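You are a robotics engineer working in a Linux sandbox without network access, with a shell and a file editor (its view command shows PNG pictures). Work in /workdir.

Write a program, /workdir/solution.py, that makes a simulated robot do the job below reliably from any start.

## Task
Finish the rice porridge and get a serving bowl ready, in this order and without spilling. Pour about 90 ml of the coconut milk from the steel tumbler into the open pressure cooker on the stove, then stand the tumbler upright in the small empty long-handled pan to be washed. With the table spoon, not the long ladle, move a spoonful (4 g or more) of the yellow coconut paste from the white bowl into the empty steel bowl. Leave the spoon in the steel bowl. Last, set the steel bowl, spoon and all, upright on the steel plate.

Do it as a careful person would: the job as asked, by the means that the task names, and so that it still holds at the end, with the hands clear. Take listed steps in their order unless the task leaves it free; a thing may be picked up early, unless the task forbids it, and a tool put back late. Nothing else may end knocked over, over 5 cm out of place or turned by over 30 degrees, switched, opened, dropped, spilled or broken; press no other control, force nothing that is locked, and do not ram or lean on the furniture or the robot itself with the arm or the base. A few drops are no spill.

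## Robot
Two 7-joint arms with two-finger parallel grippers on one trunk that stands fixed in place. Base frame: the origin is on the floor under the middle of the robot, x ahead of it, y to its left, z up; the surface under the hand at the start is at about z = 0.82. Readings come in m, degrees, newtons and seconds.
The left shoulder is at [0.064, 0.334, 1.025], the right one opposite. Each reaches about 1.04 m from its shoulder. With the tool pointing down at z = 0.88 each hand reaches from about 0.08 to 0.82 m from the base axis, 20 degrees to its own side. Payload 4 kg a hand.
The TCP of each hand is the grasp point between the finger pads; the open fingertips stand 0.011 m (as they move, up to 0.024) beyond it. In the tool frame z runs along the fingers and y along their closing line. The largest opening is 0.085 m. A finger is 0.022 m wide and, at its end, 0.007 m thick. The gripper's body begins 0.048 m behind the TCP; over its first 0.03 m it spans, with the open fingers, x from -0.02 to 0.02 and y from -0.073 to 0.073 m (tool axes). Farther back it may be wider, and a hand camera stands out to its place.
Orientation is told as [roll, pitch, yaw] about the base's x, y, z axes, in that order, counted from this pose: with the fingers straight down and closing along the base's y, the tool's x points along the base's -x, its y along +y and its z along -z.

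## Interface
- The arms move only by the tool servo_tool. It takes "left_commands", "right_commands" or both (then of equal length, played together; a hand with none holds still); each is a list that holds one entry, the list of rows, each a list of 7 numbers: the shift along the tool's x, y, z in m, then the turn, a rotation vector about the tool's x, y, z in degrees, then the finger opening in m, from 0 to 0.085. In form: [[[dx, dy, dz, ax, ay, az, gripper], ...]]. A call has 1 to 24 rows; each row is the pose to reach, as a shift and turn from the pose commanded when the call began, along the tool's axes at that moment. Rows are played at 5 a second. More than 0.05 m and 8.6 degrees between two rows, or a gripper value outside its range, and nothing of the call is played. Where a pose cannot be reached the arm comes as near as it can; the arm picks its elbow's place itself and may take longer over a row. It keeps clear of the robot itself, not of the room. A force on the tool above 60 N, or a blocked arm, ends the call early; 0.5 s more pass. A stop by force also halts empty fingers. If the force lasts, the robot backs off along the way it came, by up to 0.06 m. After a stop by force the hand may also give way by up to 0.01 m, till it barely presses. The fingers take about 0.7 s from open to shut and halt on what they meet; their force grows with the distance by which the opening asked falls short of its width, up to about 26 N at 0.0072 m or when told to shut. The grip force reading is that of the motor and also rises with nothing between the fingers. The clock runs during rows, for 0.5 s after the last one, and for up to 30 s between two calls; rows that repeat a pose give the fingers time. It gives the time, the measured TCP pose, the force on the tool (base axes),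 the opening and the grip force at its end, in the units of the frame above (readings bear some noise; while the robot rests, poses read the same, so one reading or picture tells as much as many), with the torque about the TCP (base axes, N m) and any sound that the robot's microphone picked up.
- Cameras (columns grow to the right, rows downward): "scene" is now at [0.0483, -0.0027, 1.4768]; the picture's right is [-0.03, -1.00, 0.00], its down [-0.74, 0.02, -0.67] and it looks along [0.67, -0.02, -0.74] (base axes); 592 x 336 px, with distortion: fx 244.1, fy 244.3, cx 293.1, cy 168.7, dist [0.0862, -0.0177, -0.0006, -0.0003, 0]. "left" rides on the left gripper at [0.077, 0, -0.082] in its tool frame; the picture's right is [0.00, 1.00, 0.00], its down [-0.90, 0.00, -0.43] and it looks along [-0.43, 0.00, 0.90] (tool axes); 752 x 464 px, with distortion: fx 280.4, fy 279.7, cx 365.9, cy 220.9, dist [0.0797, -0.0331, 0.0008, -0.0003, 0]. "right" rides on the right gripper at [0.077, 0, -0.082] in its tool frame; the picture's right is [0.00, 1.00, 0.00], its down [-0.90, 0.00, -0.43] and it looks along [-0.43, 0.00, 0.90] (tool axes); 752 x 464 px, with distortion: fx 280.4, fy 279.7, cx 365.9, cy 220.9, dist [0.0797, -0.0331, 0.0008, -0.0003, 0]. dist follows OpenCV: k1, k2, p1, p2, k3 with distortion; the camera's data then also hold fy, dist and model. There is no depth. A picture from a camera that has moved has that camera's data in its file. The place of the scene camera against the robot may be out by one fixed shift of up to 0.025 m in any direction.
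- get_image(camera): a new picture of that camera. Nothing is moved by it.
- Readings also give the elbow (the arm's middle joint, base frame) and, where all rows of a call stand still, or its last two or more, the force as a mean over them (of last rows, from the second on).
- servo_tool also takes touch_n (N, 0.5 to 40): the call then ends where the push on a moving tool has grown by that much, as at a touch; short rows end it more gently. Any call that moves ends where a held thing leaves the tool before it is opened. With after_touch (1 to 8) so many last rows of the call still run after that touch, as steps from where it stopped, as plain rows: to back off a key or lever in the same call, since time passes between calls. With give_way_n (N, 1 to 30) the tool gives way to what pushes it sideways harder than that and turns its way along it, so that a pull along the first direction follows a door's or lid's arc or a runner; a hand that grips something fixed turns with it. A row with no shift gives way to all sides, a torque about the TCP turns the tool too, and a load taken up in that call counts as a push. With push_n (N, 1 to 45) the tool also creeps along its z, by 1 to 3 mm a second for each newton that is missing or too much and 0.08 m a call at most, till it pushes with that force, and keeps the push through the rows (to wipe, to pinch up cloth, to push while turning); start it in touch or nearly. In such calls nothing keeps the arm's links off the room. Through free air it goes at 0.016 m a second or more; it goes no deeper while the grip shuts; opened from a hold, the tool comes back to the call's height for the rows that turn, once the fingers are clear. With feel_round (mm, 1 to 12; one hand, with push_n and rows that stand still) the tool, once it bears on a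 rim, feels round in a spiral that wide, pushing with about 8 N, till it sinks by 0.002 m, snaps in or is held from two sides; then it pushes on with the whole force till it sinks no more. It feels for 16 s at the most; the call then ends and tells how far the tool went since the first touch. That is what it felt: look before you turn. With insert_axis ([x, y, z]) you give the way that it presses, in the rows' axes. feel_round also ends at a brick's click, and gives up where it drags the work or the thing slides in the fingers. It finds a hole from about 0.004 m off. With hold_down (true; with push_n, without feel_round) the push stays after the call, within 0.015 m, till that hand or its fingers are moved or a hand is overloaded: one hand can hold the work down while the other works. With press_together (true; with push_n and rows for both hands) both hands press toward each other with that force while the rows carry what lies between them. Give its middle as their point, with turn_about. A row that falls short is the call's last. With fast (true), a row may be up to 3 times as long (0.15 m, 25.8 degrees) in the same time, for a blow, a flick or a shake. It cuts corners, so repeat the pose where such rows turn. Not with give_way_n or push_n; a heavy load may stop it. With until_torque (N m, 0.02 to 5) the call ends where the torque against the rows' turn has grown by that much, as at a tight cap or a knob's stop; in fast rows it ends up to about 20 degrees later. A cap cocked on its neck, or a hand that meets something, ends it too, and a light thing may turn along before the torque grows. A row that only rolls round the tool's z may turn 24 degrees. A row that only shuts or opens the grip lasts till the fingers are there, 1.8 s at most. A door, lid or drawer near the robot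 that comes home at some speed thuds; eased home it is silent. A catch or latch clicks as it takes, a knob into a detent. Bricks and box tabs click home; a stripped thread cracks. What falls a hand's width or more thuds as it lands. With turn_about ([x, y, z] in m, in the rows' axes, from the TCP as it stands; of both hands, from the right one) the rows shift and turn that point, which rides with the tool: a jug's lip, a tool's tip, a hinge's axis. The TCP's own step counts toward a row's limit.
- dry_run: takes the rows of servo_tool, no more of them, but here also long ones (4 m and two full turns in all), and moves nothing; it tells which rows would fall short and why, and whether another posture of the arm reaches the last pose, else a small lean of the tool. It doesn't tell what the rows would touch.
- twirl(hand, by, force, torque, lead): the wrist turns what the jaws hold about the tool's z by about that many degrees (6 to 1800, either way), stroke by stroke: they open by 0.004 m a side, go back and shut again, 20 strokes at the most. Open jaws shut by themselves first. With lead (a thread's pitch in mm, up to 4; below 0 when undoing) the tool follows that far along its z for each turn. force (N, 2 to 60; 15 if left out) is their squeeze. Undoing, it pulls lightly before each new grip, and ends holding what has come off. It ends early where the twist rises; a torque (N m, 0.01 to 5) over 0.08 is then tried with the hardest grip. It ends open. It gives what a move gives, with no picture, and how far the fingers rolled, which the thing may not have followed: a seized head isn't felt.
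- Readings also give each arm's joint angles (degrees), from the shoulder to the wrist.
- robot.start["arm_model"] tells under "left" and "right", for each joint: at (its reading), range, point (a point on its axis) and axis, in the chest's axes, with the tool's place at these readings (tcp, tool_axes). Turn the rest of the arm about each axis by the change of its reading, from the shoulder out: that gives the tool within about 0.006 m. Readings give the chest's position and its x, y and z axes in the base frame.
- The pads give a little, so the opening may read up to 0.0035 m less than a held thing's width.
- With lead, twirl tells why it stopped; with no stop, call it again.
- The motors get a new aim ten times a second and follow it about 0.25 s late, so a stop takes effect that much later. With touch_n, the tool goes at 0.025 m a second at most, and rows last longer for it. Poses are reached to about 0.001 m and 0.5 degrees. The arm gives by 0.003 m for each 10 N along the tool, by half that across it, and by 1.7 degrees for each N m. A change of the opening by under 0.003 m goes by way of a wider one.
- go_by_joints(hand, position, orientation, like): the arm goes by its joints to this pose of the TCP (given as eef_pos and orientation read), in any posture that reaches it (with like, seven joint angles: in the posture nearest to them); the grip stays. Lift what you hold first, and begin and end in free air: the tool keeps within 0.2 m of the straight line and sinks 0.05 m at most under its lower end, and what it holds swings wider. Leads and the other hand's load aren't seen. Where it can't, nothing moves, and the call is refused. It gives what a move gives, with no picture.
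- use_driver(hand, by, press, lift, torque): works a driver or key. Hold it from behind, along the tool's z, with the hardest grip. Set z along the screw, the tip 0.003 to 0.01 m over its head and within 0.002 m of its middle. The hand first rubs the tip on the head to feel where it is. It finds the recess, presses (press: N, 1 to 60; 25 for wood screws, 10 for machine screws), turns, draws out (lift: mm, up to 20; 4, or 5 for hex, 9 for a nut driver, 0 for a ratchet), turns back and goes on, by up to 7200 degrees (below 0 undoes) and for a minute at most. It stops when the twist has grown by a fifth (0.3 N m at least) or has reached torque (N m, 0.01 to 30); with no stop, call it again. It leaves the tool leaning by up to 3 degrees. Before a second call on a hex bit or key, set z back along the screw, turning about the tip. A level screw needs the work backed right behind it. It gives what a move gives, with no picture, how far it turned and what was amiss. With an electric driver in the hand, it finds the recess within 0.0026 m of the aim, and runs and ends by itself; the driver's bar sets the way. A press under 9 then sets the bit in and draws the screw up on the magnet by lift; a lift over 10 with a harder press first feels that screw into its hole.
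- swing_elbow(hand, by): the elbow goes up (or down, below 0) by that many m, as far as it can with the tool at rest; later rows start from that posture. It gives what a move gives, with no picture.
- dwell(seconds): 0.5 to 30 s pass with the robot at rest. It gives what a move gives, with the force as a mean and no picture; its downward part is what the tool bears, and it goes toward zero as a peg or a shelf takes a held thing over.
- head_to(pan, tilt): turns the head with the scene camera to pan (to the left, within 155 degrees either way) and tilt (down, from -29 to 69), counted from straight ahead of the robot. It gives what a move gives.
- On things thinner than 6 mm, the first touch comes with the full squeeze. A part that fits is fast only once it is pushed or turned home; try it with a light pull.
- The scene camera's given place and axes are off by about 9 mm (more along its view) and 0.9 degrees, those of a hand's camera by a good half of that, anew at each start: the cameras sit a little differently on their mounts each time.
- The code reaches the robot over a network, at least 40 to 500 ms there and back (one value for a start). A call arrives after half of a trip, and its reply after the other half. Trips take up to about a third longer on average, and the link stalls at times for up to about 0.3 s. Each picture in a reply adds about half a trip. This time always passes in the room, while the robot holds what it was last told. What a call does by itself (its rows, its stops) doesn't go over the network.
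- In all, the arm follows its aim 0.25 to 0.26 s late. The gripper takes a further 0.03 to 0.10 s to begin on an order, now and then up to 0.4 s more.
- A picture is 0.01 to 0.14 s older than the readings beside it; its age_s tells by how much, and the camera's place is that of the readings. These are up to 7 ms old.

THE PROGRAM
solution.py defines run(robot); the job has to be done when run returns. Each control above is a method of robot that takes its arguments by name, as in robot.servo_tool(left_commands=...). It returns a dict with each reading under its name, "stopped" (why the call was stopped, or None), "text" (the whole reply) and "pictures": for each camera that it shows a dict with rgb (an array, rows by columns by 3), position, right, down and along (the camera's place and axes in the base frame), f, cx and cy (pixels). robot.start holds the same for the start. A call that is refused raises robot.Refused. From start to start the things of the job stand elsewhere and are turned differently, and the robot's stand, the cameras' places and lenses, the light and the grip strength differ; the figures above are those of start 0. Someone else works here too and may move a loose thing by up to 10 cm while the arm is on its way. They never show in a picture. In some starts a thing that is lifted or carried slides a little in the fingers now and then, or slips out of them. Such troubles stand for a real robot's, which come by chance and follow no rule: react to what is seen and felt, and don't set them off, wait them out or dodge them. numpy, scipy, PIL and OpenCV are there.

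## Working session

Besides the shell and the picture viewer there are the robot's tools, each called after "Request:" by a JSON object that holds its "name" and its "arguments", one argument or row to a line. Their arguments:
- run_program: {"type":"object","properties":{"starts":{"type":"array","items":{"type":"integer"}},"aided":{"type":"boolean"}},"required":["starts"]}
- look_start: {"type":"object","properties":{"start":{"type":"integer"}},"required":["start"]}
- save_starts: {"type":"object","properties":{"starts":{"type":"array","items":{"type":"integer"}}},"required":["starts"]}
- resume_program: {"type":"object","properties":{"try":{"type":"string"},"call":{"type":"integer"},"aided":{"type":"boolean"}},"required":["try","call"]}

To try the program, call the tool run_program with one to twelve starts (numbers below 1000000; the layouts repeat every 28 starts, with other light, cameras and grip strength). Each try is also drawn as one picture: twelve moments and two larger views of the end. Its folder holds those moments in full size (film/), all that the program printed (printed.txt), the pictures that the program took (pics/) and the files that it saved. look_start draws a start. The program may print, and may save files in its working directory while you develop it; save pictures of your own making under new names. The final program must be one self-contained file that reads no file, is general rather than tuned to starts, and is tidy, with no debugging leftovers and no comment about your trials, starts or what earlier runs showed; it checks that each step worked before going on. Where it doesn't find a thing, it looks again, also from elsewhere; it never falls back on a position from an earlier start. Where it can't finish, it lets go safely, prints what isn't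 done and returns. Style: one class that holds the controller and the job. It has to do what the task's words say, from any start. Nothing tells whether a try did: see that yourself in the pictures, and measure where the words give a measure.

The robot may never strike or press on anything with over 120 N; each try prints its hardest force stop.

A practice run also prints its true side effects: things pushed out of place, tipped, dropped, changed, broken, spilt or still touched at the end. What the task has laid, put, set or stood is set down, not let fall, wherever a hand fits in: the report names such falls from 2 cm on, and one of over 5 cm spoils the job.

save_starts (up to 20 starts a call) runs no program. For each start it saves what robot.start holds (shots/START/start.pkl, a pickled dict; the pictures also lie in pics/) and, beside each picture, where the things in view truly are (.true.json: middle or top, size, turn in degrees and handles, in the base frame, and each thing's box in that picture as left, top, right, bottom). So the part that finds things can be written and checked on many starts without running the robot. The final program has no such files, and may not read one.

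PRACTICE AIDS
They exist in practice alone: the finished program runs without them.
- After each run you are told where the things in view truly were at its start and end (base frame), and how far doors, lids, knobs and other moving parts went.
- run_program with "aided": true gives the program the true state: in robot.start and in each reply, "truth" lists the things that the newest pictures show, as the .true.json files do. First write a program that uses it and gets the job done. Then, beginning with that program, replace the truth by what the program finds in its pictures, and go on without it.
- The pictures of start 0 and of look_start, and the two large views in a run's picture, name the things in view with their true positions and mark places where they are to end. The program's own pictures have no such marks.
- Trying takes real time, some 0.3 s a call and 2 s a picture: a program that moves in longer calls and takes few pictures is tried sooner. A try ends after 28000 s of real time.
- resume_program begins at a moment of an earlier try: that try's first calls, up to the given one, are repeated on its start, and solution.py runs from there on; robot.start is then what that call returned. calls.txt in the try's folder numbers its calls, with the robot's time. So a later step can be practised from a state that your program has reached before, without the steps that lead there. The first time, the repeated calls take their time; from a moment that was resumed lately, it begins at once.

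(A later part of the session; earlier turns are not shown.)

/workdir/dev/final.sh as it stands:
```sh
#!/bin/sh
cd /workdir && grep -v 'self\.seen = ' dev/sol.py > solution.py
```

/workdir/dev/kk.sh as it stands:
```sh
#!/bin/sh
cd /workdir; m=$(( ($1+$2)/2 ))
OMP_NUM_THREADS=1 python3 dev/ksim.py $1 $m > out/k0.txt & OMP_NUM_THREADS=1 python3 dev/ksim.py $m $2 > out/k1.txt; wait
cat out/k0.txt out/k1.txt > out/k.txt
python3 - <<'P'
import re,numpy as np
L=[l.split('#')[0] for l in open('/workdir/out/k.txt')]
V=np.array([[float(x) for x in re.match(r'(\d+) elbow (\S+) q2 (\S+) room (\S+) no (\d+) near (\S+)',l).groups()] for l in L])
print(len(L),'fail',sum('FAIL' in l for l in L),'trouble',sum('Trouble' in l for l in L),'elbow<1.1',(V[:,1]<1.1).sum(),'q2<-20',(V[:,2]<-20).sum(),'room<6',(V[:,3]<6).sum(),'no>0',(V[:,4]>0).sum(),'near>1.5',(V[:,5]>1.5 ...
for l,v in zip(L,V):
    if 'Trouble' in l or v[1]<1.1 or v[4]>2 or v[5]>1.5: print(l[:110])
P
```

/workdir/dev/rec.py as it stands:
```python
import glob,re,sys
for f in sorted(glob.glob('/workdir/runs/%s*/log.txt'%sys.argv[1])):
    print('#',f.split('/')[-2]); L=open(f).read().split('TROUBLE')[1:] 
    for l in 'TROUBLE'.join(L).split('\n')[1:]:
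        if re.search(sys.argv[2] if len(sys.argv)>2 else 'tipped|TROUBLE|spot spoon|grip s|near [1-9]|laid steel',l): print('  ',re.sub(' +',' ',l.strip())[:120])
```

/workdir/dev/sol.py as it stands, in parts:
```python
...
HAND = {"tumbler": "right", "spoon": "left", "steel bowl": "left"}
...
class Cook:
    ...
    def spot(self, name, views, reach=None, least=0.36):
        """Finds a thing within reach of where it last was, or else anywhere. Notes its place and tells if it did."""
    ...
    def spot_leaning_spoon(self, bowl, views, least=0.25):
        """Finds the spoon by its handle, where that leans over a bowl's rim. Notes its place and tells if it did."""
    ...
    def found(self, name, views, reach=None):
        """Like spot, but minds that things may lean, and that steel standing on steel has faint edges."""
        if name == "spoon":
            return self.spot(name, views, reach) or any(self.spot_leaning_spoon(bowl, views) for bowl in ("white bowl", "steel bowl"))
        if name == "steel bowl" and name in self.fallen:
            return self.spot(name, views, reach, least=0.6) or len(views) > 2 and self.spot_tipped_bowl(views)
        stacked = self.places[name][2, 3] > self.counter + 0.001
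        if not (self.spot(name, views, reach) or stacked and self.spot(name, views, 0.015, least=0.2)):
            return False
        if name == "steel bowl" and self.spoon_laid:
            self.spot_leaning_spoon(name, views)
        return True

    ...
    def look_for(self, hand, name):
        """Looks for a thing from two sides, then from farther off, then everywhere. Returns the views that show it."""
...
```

Request:
{"name": "run_program", "arguments": {
  "starts": [106,107,108,109,110,111],
  "aided": true
}}

```text
start 106: the program ran to its end; ended at 379 s after 196 calls; force stops 0; side effects: none; picture: runs/033_start106/film.png
truly, at the start (base frame, m): tumbler of coconut milk middle [0.659, -0.076, 0.866], turned 143.0 degrees; pressure cooker middle [0.843, 0.008, 1.003], turned -90.0 degrees; milk pan middle [0.623, -0.385, 0.869], turned -95.0 degrees; spoon middle [0.335, 0.09, 0.829], turned 140.0 degrees; white bowl of coconut paste middle [0.55, 0.079, 0.85], turned 172.0 degrees; steel bowl middle [0.486, 0.399, 0.845], turned 168.0 degrees; steel plate top [0.389, -0.197, 0.821], turned -95.0 degrees; right burner knob middle [0.716, -0.341, 0.873], turned to 0.0 degrees (shut 0.0, open 180.0); steel plate middle [0.389, -0.197, 0.83], turned -95.0 degrees; lighter button middle [0.767, -0.182, 0.916], slid to -0.0 (shut 0.0, open 0.014); gas lighter middle [0.855, -0.189, 0.915], turned -94.0 degrees; ladle middle [0.368, -0.677, 0.825], turned -89.0 degrees
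truly, at the end (base frame, m): tumbler of coconut milk middle [0.659, -0.076, 0.866], turned 143.0 degrees; pressure cooker middle [0.843, 0.008, 1.003], turned -90.0 degrees; milk pan middle [0.623, -0.385, 0.869], turned -95.0 degrees; spoon middle [0.444, -0.16, 0.873], turned -139.0 degrees; white bowl of coconut paste middle [0.55, 0.079, 0.85], turned 172.0 degrees; steel bowl middle [0.391, -0.198, 0.849], turned 95.0 degrees; steel plate top [0.389, -0.197, 0.821], turned -95.0 degrees; ladle middle [0.368, -0.677, 0.825], turned -89.0 degrees; onion middle [0.48, -0.93, 0.859], turned -90.0 degrees; top left drawer unit drawer middle [0.514, 0.737, 0.708], slid to 0.0 (shut 0.0, open 0.475); right burner knob middle [0.716, -0.341, 0.873], turned to 0.0 degrees (shut 0.0, open 180.0); garlic bulb middle [0.51, -1.0, 0.846], turned -50.0 degrees
truly, parts that move: right burner knob turns from 0 (shut) to 180 (open) degrees: 0 at the start, 0 to 0 on the way, 0 at the end; lighter button slides from 0 (shut) to 14 (open) mm: -0 at the start, -0 to -0 on the way, -0 at the end; top left drawer unit drawer slides from 0 (shut) to 475 (open) mm: 0 at the start, 0 to 0 on the way, 0 at the end; left burner knob turns from 0 (shut) to 180 (open) degrees: 0 at the start, 0 to 0 on the way, 0 at the end; right pot cupboard door turns from 0 (shut) to 108 (open) degrees: 0 at the start, 0 to 0 on the way, 0 at the end; left pot cupboard door turns from 0 (shut) to 108 (open) degrees: 0 at the start, 0 to 0 on the way, 0 at the end; second left drawer unit drawer slides from 0 (shut) to 475 (open) mm: 0 at the start, 0 to 0 on the way, 0 at the end; left store cupboard door turns from 0 (shut) to 108 (open) degrees: 0 at the start, 0 to 0 on the way, 0 at the end
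Moved about 18 g of coconut paste.
experiment: drop by the white bowl, 0.075 aside, 0.106 high
Trouble: the steel bowl has slipped out of the fingers.
The job is done.

start 107: the program ran to its end; ended at 466 s after 233 calls; force stops 0; side effects: none; picture: runs/033_start107/film.png
truly, at the start (base frame, m): tumbler of coconut milk middle [0.601, -0.037, 0.866], turned 55.0 degrees; pressure cooker middle [0.843, 0.008, 1.003], turned -90.0 degrees; milk pan middle [0.562, -0.556, 0.869], turned -94.0 degrees; spoon middle [0.362, 0.098, 0.829], turned -134.0 degrees; white bowl of coconut paste middle [0.54, 0.1, 0.85], turned -90.0 degrees; steel bowl middle [0.498, 0.418, 0.845], turned -73.0 degrees; steel plate top [0.43, -0.231, 0.821], turned 74.0 degrees; steel plate middle [0.43, -0.231, 0.83], turned 74.0 degrees; right burner knob middle [0.716, -0.341, 0.873], turned to 0.0 degrees (shut 0.0, open 180.0); lighter button middle [0.767, -0.182, 0.916], slid to -0.0 (shut 0.0, open 0.014); gas lighter middle [0.855, -0.189, 0.915], turned -94.0 degrees; ladle middle [0.368, -0.677, 0.825], turned -89.0 degrees
truly, at the end (base frame, m): tumbler of coconut milk middle [0.601, -0.037, 0.866], turned 55.0 degrees; pressure cooker middle [0.843, 0.008, 1.003], turned -90.0 degrees; milk pan middle [0.562, -0.556, 0.869], turned -94.0 degrees; spoon middle [0.382, -0.211, 0.869], turned -23.0 degrees; white bowl of coconut paste middle [0.54, 0.1, 0.85], turned -90.0 degrees; steel bowl middle [0.43, -0.231, 0.849], turned -27.0 degrees; steel plate top [0.43, -0.231, 0.821], turned 74.0 degrees; ladle middle [0.368, -0.677, 0.825], turned -89.0 degrees; onion middle [0.48, -0.93, 0.859], turned -90.0 degrees; top left drawer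 unit drawer middle [0.514, 0.737, 0.708], slid to 0.0 (shut 0.0, open 0.475); right burner knob middle [0.716, -0.341, 0.873], turned to 0.0 degrees (shut 0.0, open 180.0); garlic bulb middle [0.51, -1.0, 0.846], turned -50.0 degrees
truly, parts that move: right burner knob turns from 0 (shut) to 180 (open) degrees: 0 at the start, 0 to 0 on the way, 0 at the end; lighter button slides from 0 (shut) to 14 (open) mm: -0 at the start, -0 to -0 on the way, -0 at the end; top left drawer unit drawer slides from 0 (shut) to 475 (open) mm: 0 at the start, 0 to 0 on the way, 0 at the end; left burner knob turns from 0 (shut) to 180 (open) degrees: 0 at the start, 0 to 0 on the way, 0 at the end; left pot cupboard door turns from 0 (shut) to 108 (open) degrees: 0 at the start, 0 to 0 on the way, 0 at the end; right pot cupboard door turns from 0 (shut) to 108 (open) degrees: 0 at the start, 0 to 0 on the way, 0 at the end; second left drawer unit drawer slides from 0 (shut) to 475 (open) mm: 0 at the start, 0 to 0 on the way, 0 at the end
Moved about 11 g of coconut paste.
experiment: drop by the white bowl, 0.088 aside, 0.109 high
Trouble: the steel bowl has slipped out of the fingers.
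The job is done.

start 108: the program ran to its end; ended at 481 s after 275 calls; force stops 0; side effects: none; picture: runs/033_start108/film.png
truly, at the start (base frame, m): tumbler of coconut milk middle [0.653, -0.116, 0.866], turned -58.0 degrees; pressure cooker middle [0.893, 0.008, 1.003], turned -90.0 degrees; milk pan middle [0.493, -0.363, 0.869], turned -175.0 degrees; spoon middle [0.351, 0.143, 0.829], turned 90.0 degrees; white bowl of coconut paste middle [0.559, 0.273, 0.85], turned -75.0 degrees; steel bowl middle [0.442, 0.493, 0.845], turned -36.0 degrees; steel plate top [0.45, -0.14, 0.821], turned -90.0 degrees; steel plate middle [0.45, -0.14, 0.83], turned -90.0 degrees; right burner knob middle [0.766, -0.341, 0.873], turned to 0.0 degrees (shut 0.0, open 180.0); lighter button middle [0.817, -0.182, 0.916], slid to -0.0 (shut 0.0, open 0.014); ladle middle [0.418, -0.677, 0.825], turned -89.0 degrees
truly, at the end (base frame, m): tumbler of coconut milk middle [0.653, -0.116, 0.866], turned -58.0 degrees; pressure cooker middle [0.893, 0.008, 1.003], turned -90.0 degrees; milk pan middle [0.493, -0.363, 0.869], turned -175.0 degrees; spoon middle [0.392, -0.137, 0.872], turned -28.0 degrees; white bowl of coconut paste middle [0.558, 0.273, 0.85], turned -74.0 degrees; steel bowl middle [0.452, -0.142, 0.849], turned -84.0 degrees; steel plate top [0.45, -0.14, 0.821], turned -90.0 degrees; ladle middle [0.418, -0.677, 0.825], turned -89.0 degrees; onion middle [0.53, -0.93, 0.859], turned -90.0 degrees; top left drawer unit drawer middle [0.564, 0.737, 0.708], slid to 0.0 (shut 0.0, open 0.475); garlic bulb middle [0.56, -1.0, 0.846], turned -50.0 degrees
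truly, parts that move: right burner knob turns from 0 (shut) to 180 (open) degrees: 0 at the start, 0 to 0 on the way, 0 at the end; lighter button slides from 0 (shut) to 14 (open) mm: -0 at the start, -0 to -0 on the way, -0 at the end; top left drawer unit drawer slides from 0 (shut) to 475 (open) mm: 0 at the start, 0 to 0 on the way, 0 at the end; left burner knob turns from 0 (shut) to 180 (open) degrees: 0 at the start, 0 to 0 on the way, 0 at the end; right pot cupboard door turns from 0 (shut) to 108 (open) degrees: 0 at the start, 0 to 0 on the way, 0 at the end; left pot cupboard door turns from 0 (shut) to 108 (open) degrees: 0 at the start, 0 to 0 on the way, 0 at the end; second left drawer unit drawer slides from 0 (shut) to 475 (open) mm: 0 at the start, 0 to 0 on the way, 0 at the end
Moved about 11 g of coconut paste.
experiment: drop by the white bowl, 0.083 aside, 0.110 high
Trouble: the steel bowl has slipped out of the fingers.
Trouble: the left hand did not get there: out of reach.
Trouble: the steel bowl has slipped out of the fingers.
The job is done.

start 109: the program ran to its end; ended at 535 s after 248 calls; force stops 0; side effects: none; picture: runs/033_start109/film.png
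truly, at the start (base frame, m): tumbler of coconut milk middle [0.664, 0.001, 0.866], turned -174.0 degrees; pressure cooker middle [0.843, 0.058, 1.003], turned -90.0 degrees; milk pan middle [0.587, -0.305, 0.869], turned -90.0 degrees; spoon middle [0.398, 0.293, 0.829], turned -4.0 degrees; white bowl of coconut paste middle [0.419, 0.158, 0.85], turned 179.0 degrees; steel bowl middle [0.527, 0.493, 0.845], turned -94.0 degrees; steel plate top [0.373, -0.171, 0.821], turned -14.0 degrees; steel plate middle [0.373, -0.171, 0.83], turned -14.0 degrees; ladle middle [0.368, -0.627, 0.825], turned -89.0 degrees; right burner knob middle [0.716, -0.291, 0.873], turned to 0.0 degrees (shut 0.0, open 180.0)
truly, at the end (base frame, m): tumbler of coconut milk middle [0.664, 0.001, 0.866], turned -174.0 degrees; pressure cooker middle [0.843, 0.058, 1.003], turned -90.0 degrees; milk pan middle [0.587, -0.305, 0.869], turned -90.0 degrees; spoon middle [0.393, -0.113, 0.872], turned -97.0 degrees; white bowl of coconut paste middle [0.419, 0.158, 0.85], turned 179.0 degrees; steel bowl middle [0.37, -0.172, 0.849], turned 101.0 degrees; steel plate top [0.373, -0.171, 0.821], turned -14.0 degrees; ladle middle [0.368, -0.627, 0.825], turned -89.0 degrees; onion middle [0.48, -0.88, 0.859], turned -90.0 degrees; garlic bulb middle [0.51, -0.95, 0.846], turned -50.0 degrees; ginger root middle [0.41, -0.94, 0.834], turned -10.0 degrees; top left drawer unit drawer middle [0.514, 0.787, 0.708], slid to 0.0 (shut 0.0, open 0.475)
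truly, parts that move: right burner knob turns from 0 (shut) to 180 (open) degrees: 0 at the start, 0 to 0 on the way, 0 at the end; top left drawer unit drawer slides from 0 (shut) to 475 (open) mm: 0 at the start, 0 to 0 on the way, 0 at the end; left burner knob turns from 0 (shut) to 180 (open) degrees: 0 at the start, 0 to 0 on the way, 0 at the end; lighter button slides from 0 (shut) to 14 (open) mm: -0 at the start, -0 to -0 on the way, -0 at the end; left pot cupboard door turns from 0 (shut) to 108 (open) degrees: 0 at the start, 0 to 0 on the way, 0 at the end; right pot cupboard door turns from 0 (shut) to 108 (open) degrees: 0 at the start, 0 to 0 on the way, 0 at the end; second left drawer unit drawer slides from 0 (shut) to 475 (open) mm: 0 at the start, 0 to 0 on the way, 0 at the end; left store cupboard door turns from 0 (shut) to 108 (open) degrees: 0 at the start, 0 to 0 on the way, 0 at the end
Moved about 12 g of coconut paste.
experiment: drop by the white bowl, 0.089 aside, 0.105 high
Trouble: the steel bowl has slipped out of the fingers.
Trouble: the steel bowl has slipped out of the fingers.
The job is done.

start 110: the program ran to its end; ended at 468 s after 248 calls; force stops 0; side effects: none; picture: runs/033_start110/film.png
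truly, at the start (base frame, m): tumbler of coconut milk middle [0.633, -0.092, 0.866], turned -64.0 degrees; pressure cooker middle [0.843, 0.058, 1.003], turned -90.0 degrees; milk pan middle [0.587, -0.305, 0.869], turned -90.0 degrees; spoon middle [0.353, 0.105, 0.829], turned -159.0 degrees; white bowl of coconut paste middle [0.392, 0.307, 0.85], turned 14.0 degrees; steel bowl middle [0.524, 0.518, 0.845], turned 99.0 degrees; steel plate top [0.4, -0.09, 0.821], turned -90.0 degrees; ladle middle [0.368, -0.627, 0.825], turned -89.0 degrees; steel plate middle [0.4, -0.09, 0.83], turned -90.0 degrees; right burner knob middle [0.716, -0.291, 0.873], turned to 0.0 degrees (shut 0.0, open 180.0)
truly, at the end (base frame, m): tumbler of coconut milk middle [0.633, -0.092, 0.866], turned -64.0 degrees; pressure cooker middle [0.843, 0.058, 1.003], turned -90.0 degrees; milk pan middle [0.587, -0.305, 0.869], turned -90.0 degrees; spoon middle [0.453, -0.089, 0.869], turned -166.0 degrees; white bowl of coconut paste middle [0.392, 0.307, 0.85], turned 14.0 degrees; steel bowl middle [0.401, -0.087, 0.849], turned 4.0 degrees; steel plate top [0.4, -0.089, 0.821], turned -90.0 degrees; ladle middle [0.368, -0.627, 0.825], turned -89.0 degrees; onion middle [0.48, -0.88, 0.859], turned -90.0 degrees; garlic bulb middle [0.51, -0.95, 0.846], turned -50.0 degrees; ginger root middle [0.41, -0.94, 0.834], turned -10.0 degrees; top left drawer unit drawer middle [0.514, 0.787, 0.708], slid to 0.0 (shut 0.0, open 0.475)
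truly, parts that move: right burner knob turns from 0 (shut) to 180 (open) degrees: 0 at the start, 0 to 0 on the way, 0 at the end; top left drawer unit drawer slides from 0 (shut) to 475 (open) mm: 0 at the start, 0 to 0 on the way, 0 at the end; left burner knob turns from 0 (shut) to 180 (open) degrees: 0 at the start, 0 to 0 on the way, 0 at the end; lighter button slides from 0 (shut) to 14 (open) mm: -0 at the start, -0 to -0 on the way, -0 at the end; right pot cupboard door turns from 0 (shut) to 108 (open) degrees: 0 at the start, 0 to 0 on the way, 0 at the end; left pot cupboard door turns from 0 (shut) to 108 (open) degrees: 0 at the start, 0 to 0 on the way, 0 at the end; second left drawer unit drawer slides from 0 (shut) to 475 (open) mm: 0 at the start, 0 to 0 on the way, 0 at the end
Moved about 13 g of coconut paste.
experiment: drop by the plate, 0.005 aside, 0.068 high
Trouble: the steel bowl has slipped out of the fingers.
Trouble: the steel bowl has slipped out of the fingers.
The job is done.

start 111: the program ran to its end; ended at 426 s after 185 calls; force stops 0; side effects: none; picture: runs/033_start111/film.png
truly, at the start (base frame, m): tumbler of coconut milk middle [0.707, -0.263, 0.866], turned 117.0 degrees; pressure cooker middle [0.893, 0.008, 1.003], turned -90.0 degrees; milk pan middle [0.635, -0.509, 0.869], turned -79.0 degrees; spoon middle [0.404, 0.223, 0.829], turned 143.0 degrees; white bowl of coconut paste middle [0.538, 0.053, 0.85], turned -89.0 degrees; steel bowl middle [0.561, 0.484, 0.845], turned 108.0 degrees; steel plate top [0.499, -0.171, 0.821], turned 63.0 degrees; steel plate middle [0.499, -0.171, 0.83], turned 63.0 degrees; ladle middle [0.418, -0.677, 0.825], turned -89.0 degrees
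truly, at the end (base frame, m): tumbler of coconut milk middle [0.707, -0.263, 0.866], turned 117.0 degrees; pressure cooker middle [0.893, 0.008, 1.003], turned -90.0 degrees; milk pan middle [0.635, -0.509, 0.869], turned -79.0 degrees; spoon middle [0.555, -0.143, 0.873], turned -151.0 degrees; white bowl of coconut paste middle [0.538, 0.053, 0.85], turned -90.0 degrees; steel bowl middle [0.494, -0.168, 0.849], turned -97.0 degrees; steel plate top [0.499, -0.171, 0.821], turned 63.0 degrees; ladle middle [0.418, -0.677, 0.825], turned -89.0 degrees; onion middle [0.53, -0.93, 0.859], turned -90.0 degrees; top left drawer unit drawer middle [0.564, 0.737, 0.708], slid to 0.0 (shut 0.0, open 0.475); garlic bulb middle [0.56, -1.0, 0.846], turned -50.0 degrees
truly, parts that move: top left drawer unit drawer slides from 0 (shut) to 475 (open) mm: 0 at the start, 0 to 0 on the way, 0 at the end; left burner knob turns from 0 (shut) to 180 (open) degrees: 0 at the start, 0 to 0 on the way, 0 at the end; right burner knob turns from 0 (shut) to 180 (open) degrees: 0 at the start, 0 to 0 on the way, 0 at the end; lighter button slides from 0 (shut) to 14 (open) mm: -0 at the start, -0 to -0 on the way, -0 at the end; left pot cupboard door turns from 0 (shut) to 108 (open) degrees: 0 at the start, 0 to 0 on the way, 0 at the end; second left drawer unit drawer slides from 0 (shut) to 475 (open) mm: 0 at the start, 0 to 0 on the way, 0 at the end; right pot cupboard door turns from 0 (shut) to 108 (open) degrees: 0 at the start, 0 to 0 on the way, 0 at the end
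Moved about 14 g of coconut paste.
experiment: drop by the white bowl, 0.075 aside, 0.109 high
Trouble: the steel bowl has slipped out of the fingers.
The job is done.
```

```bash
cd /workdir && cp dev/final_v6.py solution.py; python3 dev/rec.py 033 'tipped|TROUBLE|spot spoon|near [2-9]|laid steel bowl . False|grip steel.*tilt [1-9][0-9]'
```

```text
# 033_start106
   tipped 4 True 0.40 [0.535 0.16 0.853] axis [-0.118 0.769 0.629] true tilt 51 err [-1.719 -2.351 0.334] 14 s
   spot spoon 4 0.2 True 0.43 [0.483 0.247] -38 err [ 1.884 -3.632] yaw -39
   tipped 4 True 0.41 [0.535 0.161 0.853] axis [-0.117 0.762 0.637] true tilt 51 err [-1.916 -1.527 0.984] 10 s
   grip steel bowl [-0.849 -1.6 -0.558] [0. 1.25 0. ] w 0.0055 err [-0.789 -2.453 -0.419] tilt 50/50
# 033_start107
   tipped 4 True 0.36 [0.537 0.176 0.861] axis [-0.185 0.861 0.474] true tilt 62 err [-0.904 0.54 0.814] 14 s
   spot spoon 4 0.2 True 0.53 [0.467 0.283] -34 err [3.111 0.193] yaw -33
   tipped 4 True 0.37 [0.537 0.176 0.861] axis [-0.199 0.861 0.469] true tilt 62 err [-0.677 0.807 1.143] 14 s
   grip steel bowl [-0.404 2.45 -0.616] [ 0. 3.75 -0. ] w 0.0052 err [ 0.196 1.053 -2.38 ] tilt 60/62
   laid steel bowl 2 False 0.07 yaw 153 true -20 14 err [51.128 46.392 35.651]
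   spot spoon 2 0.13 True 0.66 [0.475 0.326] -20 err [1.106 1.033] yaw -20
   358 at spoon heading -20 pitch 12 near 2.0 [1.9, 4.9, 8.9, 112.9, -7.8, 51.6, 31.3]
   spot spoon 1 0.015 True 0.66 [0.475 0.326] -20 err [0.511 1.249] yaw -20
   spot spoon 1 0.015 True 0.65 [0.474 0.326] -19 err [0.392 0.815] yaw -20
# 033_start108
   tipped 4 True 0.43 [0.519 0.356 0.844] axis [-0.363 0.555 0.749] true tilt 43 err [-0.004 -1.52 -0.823] 14 s
   spot spoon 4 0.2 False 0.34 [0.443 0.438] -35 err [-2.392 5.98 ] yaw -39
   tipped 4 True 0.45 [0.519 0.356 0.845] axis [-0.369 0.555 0.746] true tilt 43 err [-0.061 -1.394 -0.661] 12 s
   grip steel bowl [1.148 0.35 5.002] [ 0. 1.75 -0. ] w 0.0057 err [1.19 0.47 1.191] tilt 41/43
   laid steel bowl 2 False 0.17 yaw -126 true -125 29 err [-0.386 -1.728 -1.702]
   spot spoon 2 0.13 True 0.41 [0.324 0.315] -98 err [-73.332 121.312] yaw -125
   spot spoon 1 0.015 False 0.31 [0.319 0.33 ] 100 err [-78.332 136.312] yaw -125
   324 TROUBLE the left hand did not get there: out of reach call 168 [(0.0238, [23.5, 42.0, 99.3, 109.6, -39.3, 117.4, -17
   spot spoon 2 0.13 False 0.27 [0.401 0.188] -170 err [ 4.168 -6.188] yaw -125
   401 TROUBLE the steel bowl has slipped out of the fingers call 217 [(0.0, [11.2, 36.9, -28.6, 80.7, -3.1, 70.4, 42.7]), 
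   spot spoon 2 0.2 False 0.34 [0.273 0.149] 105 err [-68.835 71.68 ] yaw -48
# 033_start109
   tipped 4 True 0.40 [0.43 0.242 0.854] axis [0.054 0.793 0.607] true tilt 53 err [ 1.07 -0.643 -0.279] 12 s
   spot spoon 4 0.2 False 0.34 [0.401 0.345] -50 err [-1.148 8.908] yaw -55
   tipped 4 True 0.40 [0.429 0.242 0.853] axis [0.074 0.791 0.607] true tilt 53 err [ 0.427 -0.335 -0.663] 11 s
   grip steel bowl [1.918 1.05 0.663] [0. 3. 0.] w 0.0050 err [ 0.621 0. -2.779] tilt 51/52
   355 TROUBLE the steel bowl has slipped out of the fingers call 157 [(0.0001, [-67.3, 11.0, -57.2, 107.6, -28.1, 63.7, 32
   tipped 4 True 0.37 [0.434 0.229 0.86 ] axis [0.229 0.852 0.471] true tilt 63 err [-0.64 -0.39 0.235] 11 s
   spot spoon 4 0.2 True 0.53 [0.419 0.335] -64 err [2.939 1.346] yaw -63
   tipped 4 True 0.39 [0.433 0.23 0.862] axis [0.249 0.856 0.453] true tilt 63 err [-0.897 -0.058 1.235] 11 s
   grip steel bowl [ 1. -0.85 1. ] [-0. -0. 0.] w 0.0028 err [-0.142 0.698 2.389] tilt 62/63
# 033_start110
   tipped 4 True 0.27 [ 0.395 -0.085 0.823] axis [0.013 0.051 0.999] true tilt 0 err [-0.531 0.643 -0.768] 14 s
   spot spoon 4 0.2 False 0.32 [ 0.289 -0.108] -85 err [-137.903 -59.791] yaw -134
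   tipped 4 True 0.27 [ 0.395 -0.085 0.823] axis [0.009 0.057 0.998] true tilt 0 err [-0.615 0.431 -0.762] 15 s
   tipped 4 True 0.27 [ 0.396 -0.085 0.824] axis [0. 0.056 0.998] true tilt 0 err [-0.419 0.576 -0.438] 12 s
   319 TROUBLE the steel bowl has slipped out of the fingers call 166 [(0.0, [-3.7, 32.0, -54.7, 95.0, 12.1, 52.2, 101.4]),
   tipped 4 True 0.31 [ 0.403 -0.047 0.824] axis [-0. 0.059 0.998] true tilt 0 err [-0.472 0.807 0.069] 11 s
   spot spoon 4 0.2 False 0.32 [ 0.293 -0.112] -85 err [-167.383 -73.485] yaw -151
   tipped 4 True 0.33 [ 0.402 -0.046 0.824] axis [0.022 0.039 0.999] true tilt 0 err [-0.691 0.874 -0.282] 12 s
   tipped 4 True 0.31 [ 0.402 -0.046 0.824] axis [0.007 0.038 0.999] true tilt 0 err [-0.703 1.065 0.163] 11 s
# 033_start111
   tipped 4 True 0.42 [0.547 0.13 0.86 ] axis [-0.035 0.862 0.506] true tilt 60 err [ 1.108 -0.357 1.536] 14 s
   spot spoon 4 0.2 True 0.40 [0.329 0.313] 102 err [-166.038 97.281] yaw -40
   tipped 4 True 0.42 [0.547 0.13 0.86 ] axis [-0.047 0.858 0.511] true tilt 60 err [ 0.986 -0.259 2.054] 12 s
   grip steel bowl [ 3.156 -1.45 0.656] [-0. 1.25 -0. ] w 0.0029 err [-0.021 -1.275 1.894] tilt 58/59
```

```bash
cd /workdir && python3 - <<'E'
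import glob,re,numpy as np,collections
S=collections.defaultdict(list); Lq=collections.defaultdict(list)
for f in sorted(glob.glob('runs/0[123]*/log.txt')):
    if int(f[5:8])<15: continue
    for l in open(f):
        m=re.match(r'\s+spot spoon (\d+) (\S+) (\w+) (\S+) \[.*?\] \S+ err \[(.*?)\]',l)
        if m:
            e=np.linalg.norm([float(x) for x in m[5].split()]); S[(m[1],m[2],e<12)].append(float(m[4]))
        m=re.match(r'\s+laid (\w+) bowl (\d+) (\w+) (\S+) yaw (\S+) true (\S+) (\S+) err \[(.*?)\]',l)
        if m:
            e=np.linalg.norm([float(x) for x in m[8].split()]); Lq[(m[1],m[2],e<15)].append(float(m[4]))
for D in (S,Lq):
    for k in sorted(D): v=np.sort(D[k]); print(k,len(v),'low',v[:8],'high',v[-4:])
E
grep -n -B3 -A16 'laid steel bowl 2 False 0.17' runs/033_start108/log.txt | cut -c1-210
```

```text
('1', '0.015', np.False_) 2 low [0.12 0.31] high [0.12 0.31]
('1', '0.015', np.True_) 161 low [0.49 0.5  0.5  0.51 0.53 0.56 0.56 0.57] high [0.73 0.73 0.73 0.74]
('2', '0.13', np.False_) 10 low [0.25 0.25 0.26 0.27 0.28 0.29 0.31 0.34] high [0.31 0.34 0.35 0.41]
('2', '0.13', np.True_) 8 low [0.27 0.27 0.28 0.65 0.66 0.66 0.67 0.72] high [0.66 0.66 0.67 0.72]
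('2', '0.2', np.False_) 1 low [0.34] high [0.34]
('4', '0.2', np.False_) 7 low [0.28 0.31 0.32 0.32 0.33 0.36 0.4 ] high [0.32 0.33 0.36 0.4 ]
('4', '0.2', np.True_) 7 low [0.32 0.34 0.34 0.39 0.43 0.53 0.53] high [0.39 0.43 0.53 0.53]
('4', '0.25', np.False_) 3 low [0.27 0.28 0.34] high [0.27 0.28 0.34]
('4', 'None', np.False_) 1 low [0.36] high [0.36]
('4', 'None', np.True_) 2 low [0.42 0.42] high [0.42 0.42]
('8', 'None', np.False_) 4 low [0.31 0.32 0.35 0.39] high [0.31 0.32 0.35 0.39]
('8', 'None', np.True_) 83 low [0.43 0.48 0.49 0.49 0.49 0.5  0.51 0.52] high [0.67 0.68 0.68 0.68]
('steel', '2', np.False_) 5 low [0.07 0.11 0.11 0.16 0.23] high [0.11 0.11 0.16 0.23]
('steel', '2', np.True_) 143 low [0.   0.   0.07 0.07 0.11 0.14 0.14 0.16] high [0.49 0.5  0.51 0.54]
('steel', '4', np.False_) 2 low [0.16 0.42] high [0.16 0.42]
('steel', '4', np.True_) 10 low [0.27 0.28 0.31 0.33 0.33 0.34 0.36 0.39] high [0.36 0.39 0.4  0.41]
('white', '2', np.False_) 2 low [0.01 0.15] high [0.01 0.15]
('white', '2', np.True_) 8 low [0.25 0.36 0.39 0.4  0.4  0.4  0.47 0.47] high [0.4  0.4  0.47 0.47]
('white', '4', np.False_) 9 low [0.   0.02 0.09 0.09 0.09 0.14 0.15 0.15] high [0.14 0.15 0.15 0.18]
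106-296 pic 33 left call 149
107-300 pic 34 left call 152
108-   spot steel bowl 2 0.13 True 0.67 [0.349 0.145] -8 err [-2.072 -1.608] yaw -135
109:   laid steel bowl 2 False 0.17 yaw -126 true -125 29 err [-0.386 -1.728 -1.702]
110-304 pic 35 left call 155
111-304 go way near 0.0
112-307 at spoon heading 95 pitch 30 near 0.0 [47.0, 40.3, 52.0, 73.7, -0.8, 82.5, -96.5]
113-308 pic 36 left call 159
114-312 pic 37 left call 162
115-   spot spoon 2 0.13 True 0.41 [0.324 0.315] -98 err [-73.332 121.312] yaw -125
116-312 go way near 0.0
117-321 at spoon heading -98 pitch 36 near 0.0 [21.7, 42.0, 93.4, 113.5, -40.8, 110.8, -175.5]
118-322 pic 38 left call 167
119-   spot spoon 1 0.015 False 0.31 [0.319 0.33 ] 100 err [-78.332 136.312] yaw -125
120-324 TROUBLE the left hand did not get there: out of reach call 168 [(0.0238, [23.5, 42.0, 99.3, 109.6, -39.3, 117.4, -175.6]), (0.0852, [-35.7, 28.7, -3.0, 55.6, 1.8, 85.6, -1.7])]
121-324 == back_off call 168
122-324 == let_go call 168
123-324 go way near 0.0
124-329 at None heading 120 pitch 20 near 0.0 [30.8, 31.9, 59.9, 65.8, -7.6, 98.5, -95.7]
125-335 == serve_bowl call 171
```

```bash
cd /workdir && grep -E 'laid steel bowl (4 True 0.42|2 (True|False) 0.23)' runs/0[123]*/log.txt | cut -c1-170; python3 - <<'E'
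s=open('/workdir/dev/sol.py').read()
a='''            return self.spot(name, views, reach) or any(self.spot_leaning_spoon(bowl, views) for bowl in ("white bowl", "steel bowl"))
'''
b='''            return (self.spot(name, views, reach, least=0.45)
                    or any(self.spot_leaning_spoon(bowl, views) for bowl in ("white bowl", "steel bowl")))
'''
assert a in s; open('/workdir/dev/sol.py','w').write(s.replace(a,b))
E
awk '{print length}' dev/sol.py | sort -n | tail -3; python3 -m pyflakes dev/sol.py 2>&1 | head; sed -n 1,200p dev/ksim.py
```

```text
runs/019_start39/log.txt:   laid steel bowl 2 True 0.23 yaw -162 true -160 27 err [ 3.242 -0.97  -7.317]
runs/019_start41/log.txt:   laid steel bowl 2 True 0.23 yaw -57 true -60 26 err [-3.03  -0.456 -5.943]
runs/022_start58/log.txt:   laid steel bowl 2 True 0.23 yaw -177 true -131 26 err [ 23.275 -36.75    1.59 ]
runs/033_start109/log.txt:   laid steel bowl 4 True 0.42 yaw -58 true -55 2 err [  8.19  -13.763   3.992]
137
137
138
python3.13: No module named pyflakes
"""kinematic stand-in: python3 dev/ksim.py first last"""
import sys,pickle,time
from sol import *
import sol,kin
np.set_printoptions(precision=0,suppress=True,linewidth=200)
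L=pickle.load(open('/workdir/out/layouts.pkl','rb'))
def layout(s):
    out={}
    for n,t in L[s].items():
        k={'tumbl':'tumbler','press':'cooker','milk ':'pan','white':'white bowl'}.get(n[:5],n).replace('steel plate','plate')
        if k not in OUTLINES: continue
        p=np.array([*t['centre'][:2],0.82]); yaw=t['yaw']
        if k=='pan': p=p-place(turn(Z,t['yaw']),np.array([0.0752,-0.0038,0]))
        if k=='cooker': p=p+[0.058,-0.009,0]; yaw=157
        out[k]=shift(p)@turn(Z,yaw if k in('pan','cooker','spoon') else 0)
    return out
BASE=[layout(s) for s in range(20)]
def foot(k,P):
    if k=='spoon': return [(place(P,x*X),0.02) for x in(-.085,-.04,0,.04,.075)]
    return [(P[:3,3],RIMS[k][0])]+([(place(P,x*X),0.02) for x in(.1,.15,.2)] if k=='pan' else [])
def rand(seed):
    if seed<20: return dict(BASE[seed])
    rng=np.random.default_rng(seed); ck=BASE[rng.integers(20)]['cooker']
    while True:
        out={'cooker':ck}
        for k in BASE[0]:
            if k=='cooker': continue
            B=BASE[rng.integers(20)]; P=B[k].copy(); P[:2,3]+=(ck-B['cooker'])[:2,3]+rng.normal(0,0.03,2)
            out[k]=P@turn(Z,rng.uniform(0,360) if k in('pan','spoon') else 0)
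        F=[(k,*f) for k in out if k!='cooker' for f in foot(k,out[k])]
        if all(ck[0,3]-0.63<p[0]-r+0.0 and p[0]+r<ck[0,3]-0.195 for _,p,r in F) and all(a==b or norm(p-q)>r+t+0.015 for a,p,r in F for b,q,t in F): return out
class Robot:
    Refused=KeyError
    def __init__(r,seed):
        r.A,r.start=kin.arms(seed%20); r.q={h:np.array(r.start[h+'_joint angles']) for h in SIDE}; r.w={h:.085 for h in SIDE}; r.low=9; r.q2=99; r.no=0; r.room=99; r.rng=np.random.default_rng(seed)
    def pose(r,h,q):
        p,R,P,_=r.A[h].fk(q); T=shift(p); T[:3,:3]=R; return T,P
    def reply(r):
        o={'stopped':None,'text':''}
        for h in SIDE:
            T,P=r.pose(h,r.q[h]); o.update({h+'_eef_pos':T[:3,3],h+'_orientation':Rotation.from_matrix((T@turn(Y,180))[:3,:3]).as_euler('xyz',degrees=True),h+'_joint angles':r.q[h].copy(),h+'_gripper_width':r.w[h],h+'_elbow':P[3]})
        return o
    def play(r,h,rows,real):
        q=r.q[h]; T=r.pose(h,q)[0]; path=[T]+[T@shift(x[:3])@turn(x[3:6]) for x in rows]; n,at=along(path); worst=0
        for G in at(np.linspace(0,1,int(n*1.5)+2)[1:]):
            q,e=r.A[h].ik(G[:3,3],G[:3,:3],q,n=12); worst=max(worst,e)
            if real: r.low=min(r.low,r.pose(h,q)[1][3,2]); r.q2=min(r.q2,q[1]); r.room=min(r.room,(q-r.A[h].rng[:,0]).min(),(r.A[h].rng[:,1]-q).min())
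        if real: r.q[h]=q
        return worst
    def servo_tool(r,touch_n=None,**a):
        (k,rows),=a.items(); h=k.split('_')[0]; r.play(h,rows[0],True); r.w[h]=rows[0][-1][6] or (0.066 if h=='right' else 0.008); return r.reply()
    def dry_run(r,**a):
        (k,rows),=a.items(); h=k.split('_')[0]; bad=r.play(h,rows[0],False)>0.003; r.no+=bad
        return {h+' hand would fall short':'x'} if bad else {}
    def dwell(r,seconds): return {}
    def go_by_joints(r,hand,position,orientation,like):
        R=Rotation.from_euler('xyz',orientation,degrees=True).as_matrix()@turn(Y,180)[:3,:3]
        r.q[hand]=r.A[hand].ik(np.array(position),R,like)[0]; return r.reply()
    def swing_elbow(r,hand,by):
        A=r.A[hand]; q=r.q[hand]; T,P=r.pose(hand,q); goal=P[3,2]+by
        for _ in range(200):
            tp,_,P,Ax=A.fk(q); n=np.linalg.svd(np.vstack([np.cross(Ax,tp-P).T,Ax.T]))[2][-1]
            best=min((A.ik(T[:3,3],T[:3,:3],q+sg*2*n) for sg in(1,-1)),key=lambda x:abs(A.fk(x[0])[2][3,2]-goal)+10*x[1])[0]
            if abs(A.fk(best)[2][3,2]-goal)>abs(P[3,2]-goal)-3e-4: break
            q=best
        r.q[hand]=q; return r.reply()
class F(Cook):
    def photo(s,h): return sol.SimpleNamespace(pose=s.tool(h))
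    def look(s,h): pass
    def calibrate(s,v): pass
    def spot(s,name,views,reach=None,least=0):
        if not reach: s.places[name]=s.truth[name]
        return True
    def spot_leaning_spoon(s,*a): return True
    def check_grip(s,h): pass
    def fits(s,h,n): return True
    def measure_grip(s,h,v): s.milk=60 if s.tool('right')[0,3]>0.72 and s.tool('right')[2,3]>1.05 else 150
    def paste_in_bowl(s,v): return 8
    def touch_down(s,h,g,*a): s.move(h,g)
    def travel(s,hand,paths,ignore=None,ranked=False):
        st=s.tool(hand); mv=s.move; W=[]
        s.move=lambda h,*g,**k:(W.extend(g),mv(h,*g,**k))
        try: k=super().travel(hand,paths,ignore,ranked)
        finally: del s.move
        p=paths[k]; a,b=s.nearness(hand,[p[0],*p],ignore),s.nearness(hand,[st,*W],None); s.near=max(s.near,a,b)
        s.out.append('%s%.0f/%.0f n%.1f/%.1f %s'%((ignore or '-')[:2],bearing(place(turn(Z,90),p[0][:3,1])),np.degrees(np.arcsin(p[0][2,0])),a,b,','.join('%.0f'%x for x in s.readings[hand+'_joint angles']))); return k
if __name__=='__main__':
  for seed in range(int(sys.argv[1]),int(sys.argv[2])):
    r=Robot(seed); c=F(r); c.truth=rand(seed); c.out=[]; c.near=0; msg=[]; sol.print=lambda *a:msg.extend(a); t=time.time()
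    c.work(); msg=[m for m in msg if m[:3] not in('Pou','Mov','The')]
    print(seed,'elbow %.2f q2 %.0f room %.0f no %d near %.1f %.0fs'%(r.low,r.q2,r.room,r.no,c.near,time.time()-t),*msg[:2],'FAIL' if any('Not done' in m for m in msg) else '','#',' | '.join(c.out),flush=True)
```

```bash
cd /workdir && sh dev/kk.sh 0 40; sh dev/final.sh; diff dev/final_v6.py solution.py | grep '^>' | cut -c3-; wc -l solution.py
```

```text
40 fail 0 trouble 0 elbow<1.1 0 q2<-20 2 room<6 3 no>0 0 near>1.5 3
1 elbow 1.23 q2 -5 room 8 no 0 near 1.6 9s  
13 elbow 1.22 q2 -5 room 8 no 0 near 1.6 10s  
20 elbow 1.24 q2 -5 room 8 no 0 near 1.6 9s  
def rate_thrice(views, outlines, gap=1.0):
    """For each outline, the rating that at least three of the views give it."""
    return np.sort([rate([view], outlines, gap) for view in views], axis=0)[-3]


        self.first_places = []  # where the things stood before the job began
    def spot_tipped_bowl(self, views):
        """Finds the steel bowl by its rim, where it rests aslant on the counter. Notes its place and tells if it did."""
        radius, height = RIMS["steel bowl"]
        steps = np.arange(-0.2, 0.2, 0.008)
        middles = self.places["steel bowl"][:3, 3] + list(itertools.product(steps, steps, [0]))
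        for other in ("white bowl", "pan"):
            middles = middles[norm(middles - self.places[other][:3, 3], axis=1) > 0.04]
        rough = []
        for heading, tilt in itertools.product(range(0, 360, 12), range(6, 91, 12)):
            lean = turn(Z, heading) @ turn(Y, tilt) @ shift(-height * Z)
            lean[2, 3] -= place(lean, BODIES["steel bowl"][0])[:, 2].min()
            ratings = rate_thrice(views, middles[:, None] + place(lean, circle(radius, height, 20)), 4)
            rough.append((ratings.max(), shift(middles[ratings.argmax()]) @ lean))
        poses = np.array([settle(views, OUTLINES["steel bowl"], pose, [0.006, 0.006, 0.005, 7, 7, 0], height * Z)[0]
                          for _, pose in heapq.nlargest(8, rough, key=lambda fit: fit[0])])
        ratings = rate_thrice(views, place(poses, OUTLINES["steel bowl"]))
        if ratings.max() > 0.22:
            self.places["steel bowl"] = poses[ratings.argmax()]
        return ratings.max() > 0.22

        """Like spot, but minds that things may lean, and that steel standing on steel has faint edges."""
            return (self.spot(name, views, reach, least=0.45)
                    or any(self.spot_leaning_spoon(bowl, views) for bowl in ("white bowl", "steel bowl")))
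        if name == "steel bowl" and name in self.fallen:
            return self.spot(name, views, reach, least=0.6) or len(views) > 2 and self.spot_tipped_bowl(views)
        if name in self.fallen or self.leans(name):
            self.places[name] = upright(self.places[name], self.counter)
    def leans(self, name):
        """Whether a thing is propped up by another one."""
        return self.places[name][2, 2] < 0.99

    def free_place(self):
        """Of the places where things stood at first, the one that is now farthest from them all."""
        return max(self.first_places, key=lambda pose: min(capsule_distance(pose[:3, 3], *body) for body in self.obstacles(None)))
            grasp, lift = ([-0.046, 0, 0.021], 0.08) if self.leans(name) else ([-0.041, 0, 0.026], 0.04)
            grasps, back = [aim([-0.003, 0, 0.063], 0, 53)], 0.025
            grasps, back = [shift([0, 0.0635 * side, 0.051]) @ turn(X, -17 * side) @ aim([-0.0002 * pitch, 0, 0], 0, pitch)
                            for side in (1, -1) for pitch in (10, 30)], 0
        lift = shift(np.outer([0, 0, 0, 0.04], self.places[name][2, :3]))
        plans = [lift @ turn(Z, heading) @ [grasp @ shift(-0.15 * Z), grasp @ shift(-0.07 * Z), grasp, shift(-back * X) @ grasp]
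                 for grasp in grasps for heading in HEADINGS]
        hand_points = np.vstack([HAND_BODY, 0 * Z])
        return [plan for plan in plans if place(self.places[name] @ plan, hand_points)[..., 2].min() > self.counter + 0.045]
        if name in self.fallen or self.leans(name):
        leaning = self.leans(name)
        riders = {"spoon": inv(tool) @ self.places["spoon"]} if name == "steel bowl" and self.spoon_laid else {}
        """Sets the gripped thing down at its place on the counter."""
        self.first_places = list(self.places.values())
    def spoon_in_bowl(self, views=()):
        """Whether the spoon leans in the steel bowl, as these views show or else new ones."""
        self.spoon_laid = False
        self.spoon_laid = (len(views) > 0 and self.spot_leaning_spoon("steel bowl", views)
                           or self.spot_leaning_spoon("steel bowl", self.look_for(HAND["spoon"], "steel bowl"), least=0.18))
        return self.spoon_laid
    def leave_spoon(self):
        hand = HAND["spoon"]
        if "spoon" not in (*self.held, *self.fallen):
            if self.spoon_in_bowl():
                return
            self.fallen.add("spoon")
        self.pick_up("spoon")
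        self.lay_spoon("steel bowl")
        near = self.look(hand)
        self.move(hand, shift(0.06 * Z) @ self.tool(hand))
        if not self.spoon_in_bowl([near, self.look(hand)]):
            raise RuntimeError("the spoon has not stayed in the steel bowl")

    def right_bowl(self):
        """After trouble, sees to it that the steel bowl stands upright."""
        name, hand = "steel bowl", HAND["steel bowl"]
        if name in self.fallen:
            self.found("spoon", self.look_for(hand, name), 0.2)
            if self.leans(name):
                self.pick_up(name)
        if name in self.held:
            self.places[name] = self.free_place()
            self.put_back(hand)
        if "steel bowl" in self.fallen or not self.spoon_laid:
            self.right_bowl()
        if "steel bowl" in self.fallen:  # even if it has landed on the plate, it has yet to be set down
            self.pick_up("steel bowl")
        if not self.spoon_in_bowl(self.stand_on("steel bowl", "plate", 0.002, 0.03)):
            raise RuntimeError("the spoon has not stayed in the steel bowl")
1058 solution.py
```

```bash
cd /workdir && python3 - <<'E'
s=open('dev/sol.py').read()
a='''        self.spoon_laid = False
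        self.spoon_laid = (len(views) > 0 and self.spot_leaning_spoon("steel bowl", views)
                           or self.spot_leaning_spoon("steel bowl", self.look_for(HAND["spoon"], "steel bowl"), least=0.18))
'''
b='''        self.spoon_laid = len(views) > 0 and self.spot_leaning_spoon("steel bowl", views)
        if not self.spoon_laid:
            self.spoon_laid = self.spot_leaning_spoon("steel bowl", self.look_for(HAND["spoon"], "steel bowl"), least=0.18)
'''
assert a in s; open('dev/sol.py','w').write(s.replace(a,b))
E
sh dev/final.sh; cp dev/sol.py dev/sol_v7.py; cp solution.py dev/final_v7.py; python3 -c "import solution"; grep -c seen solution.py
```

```text
14
```

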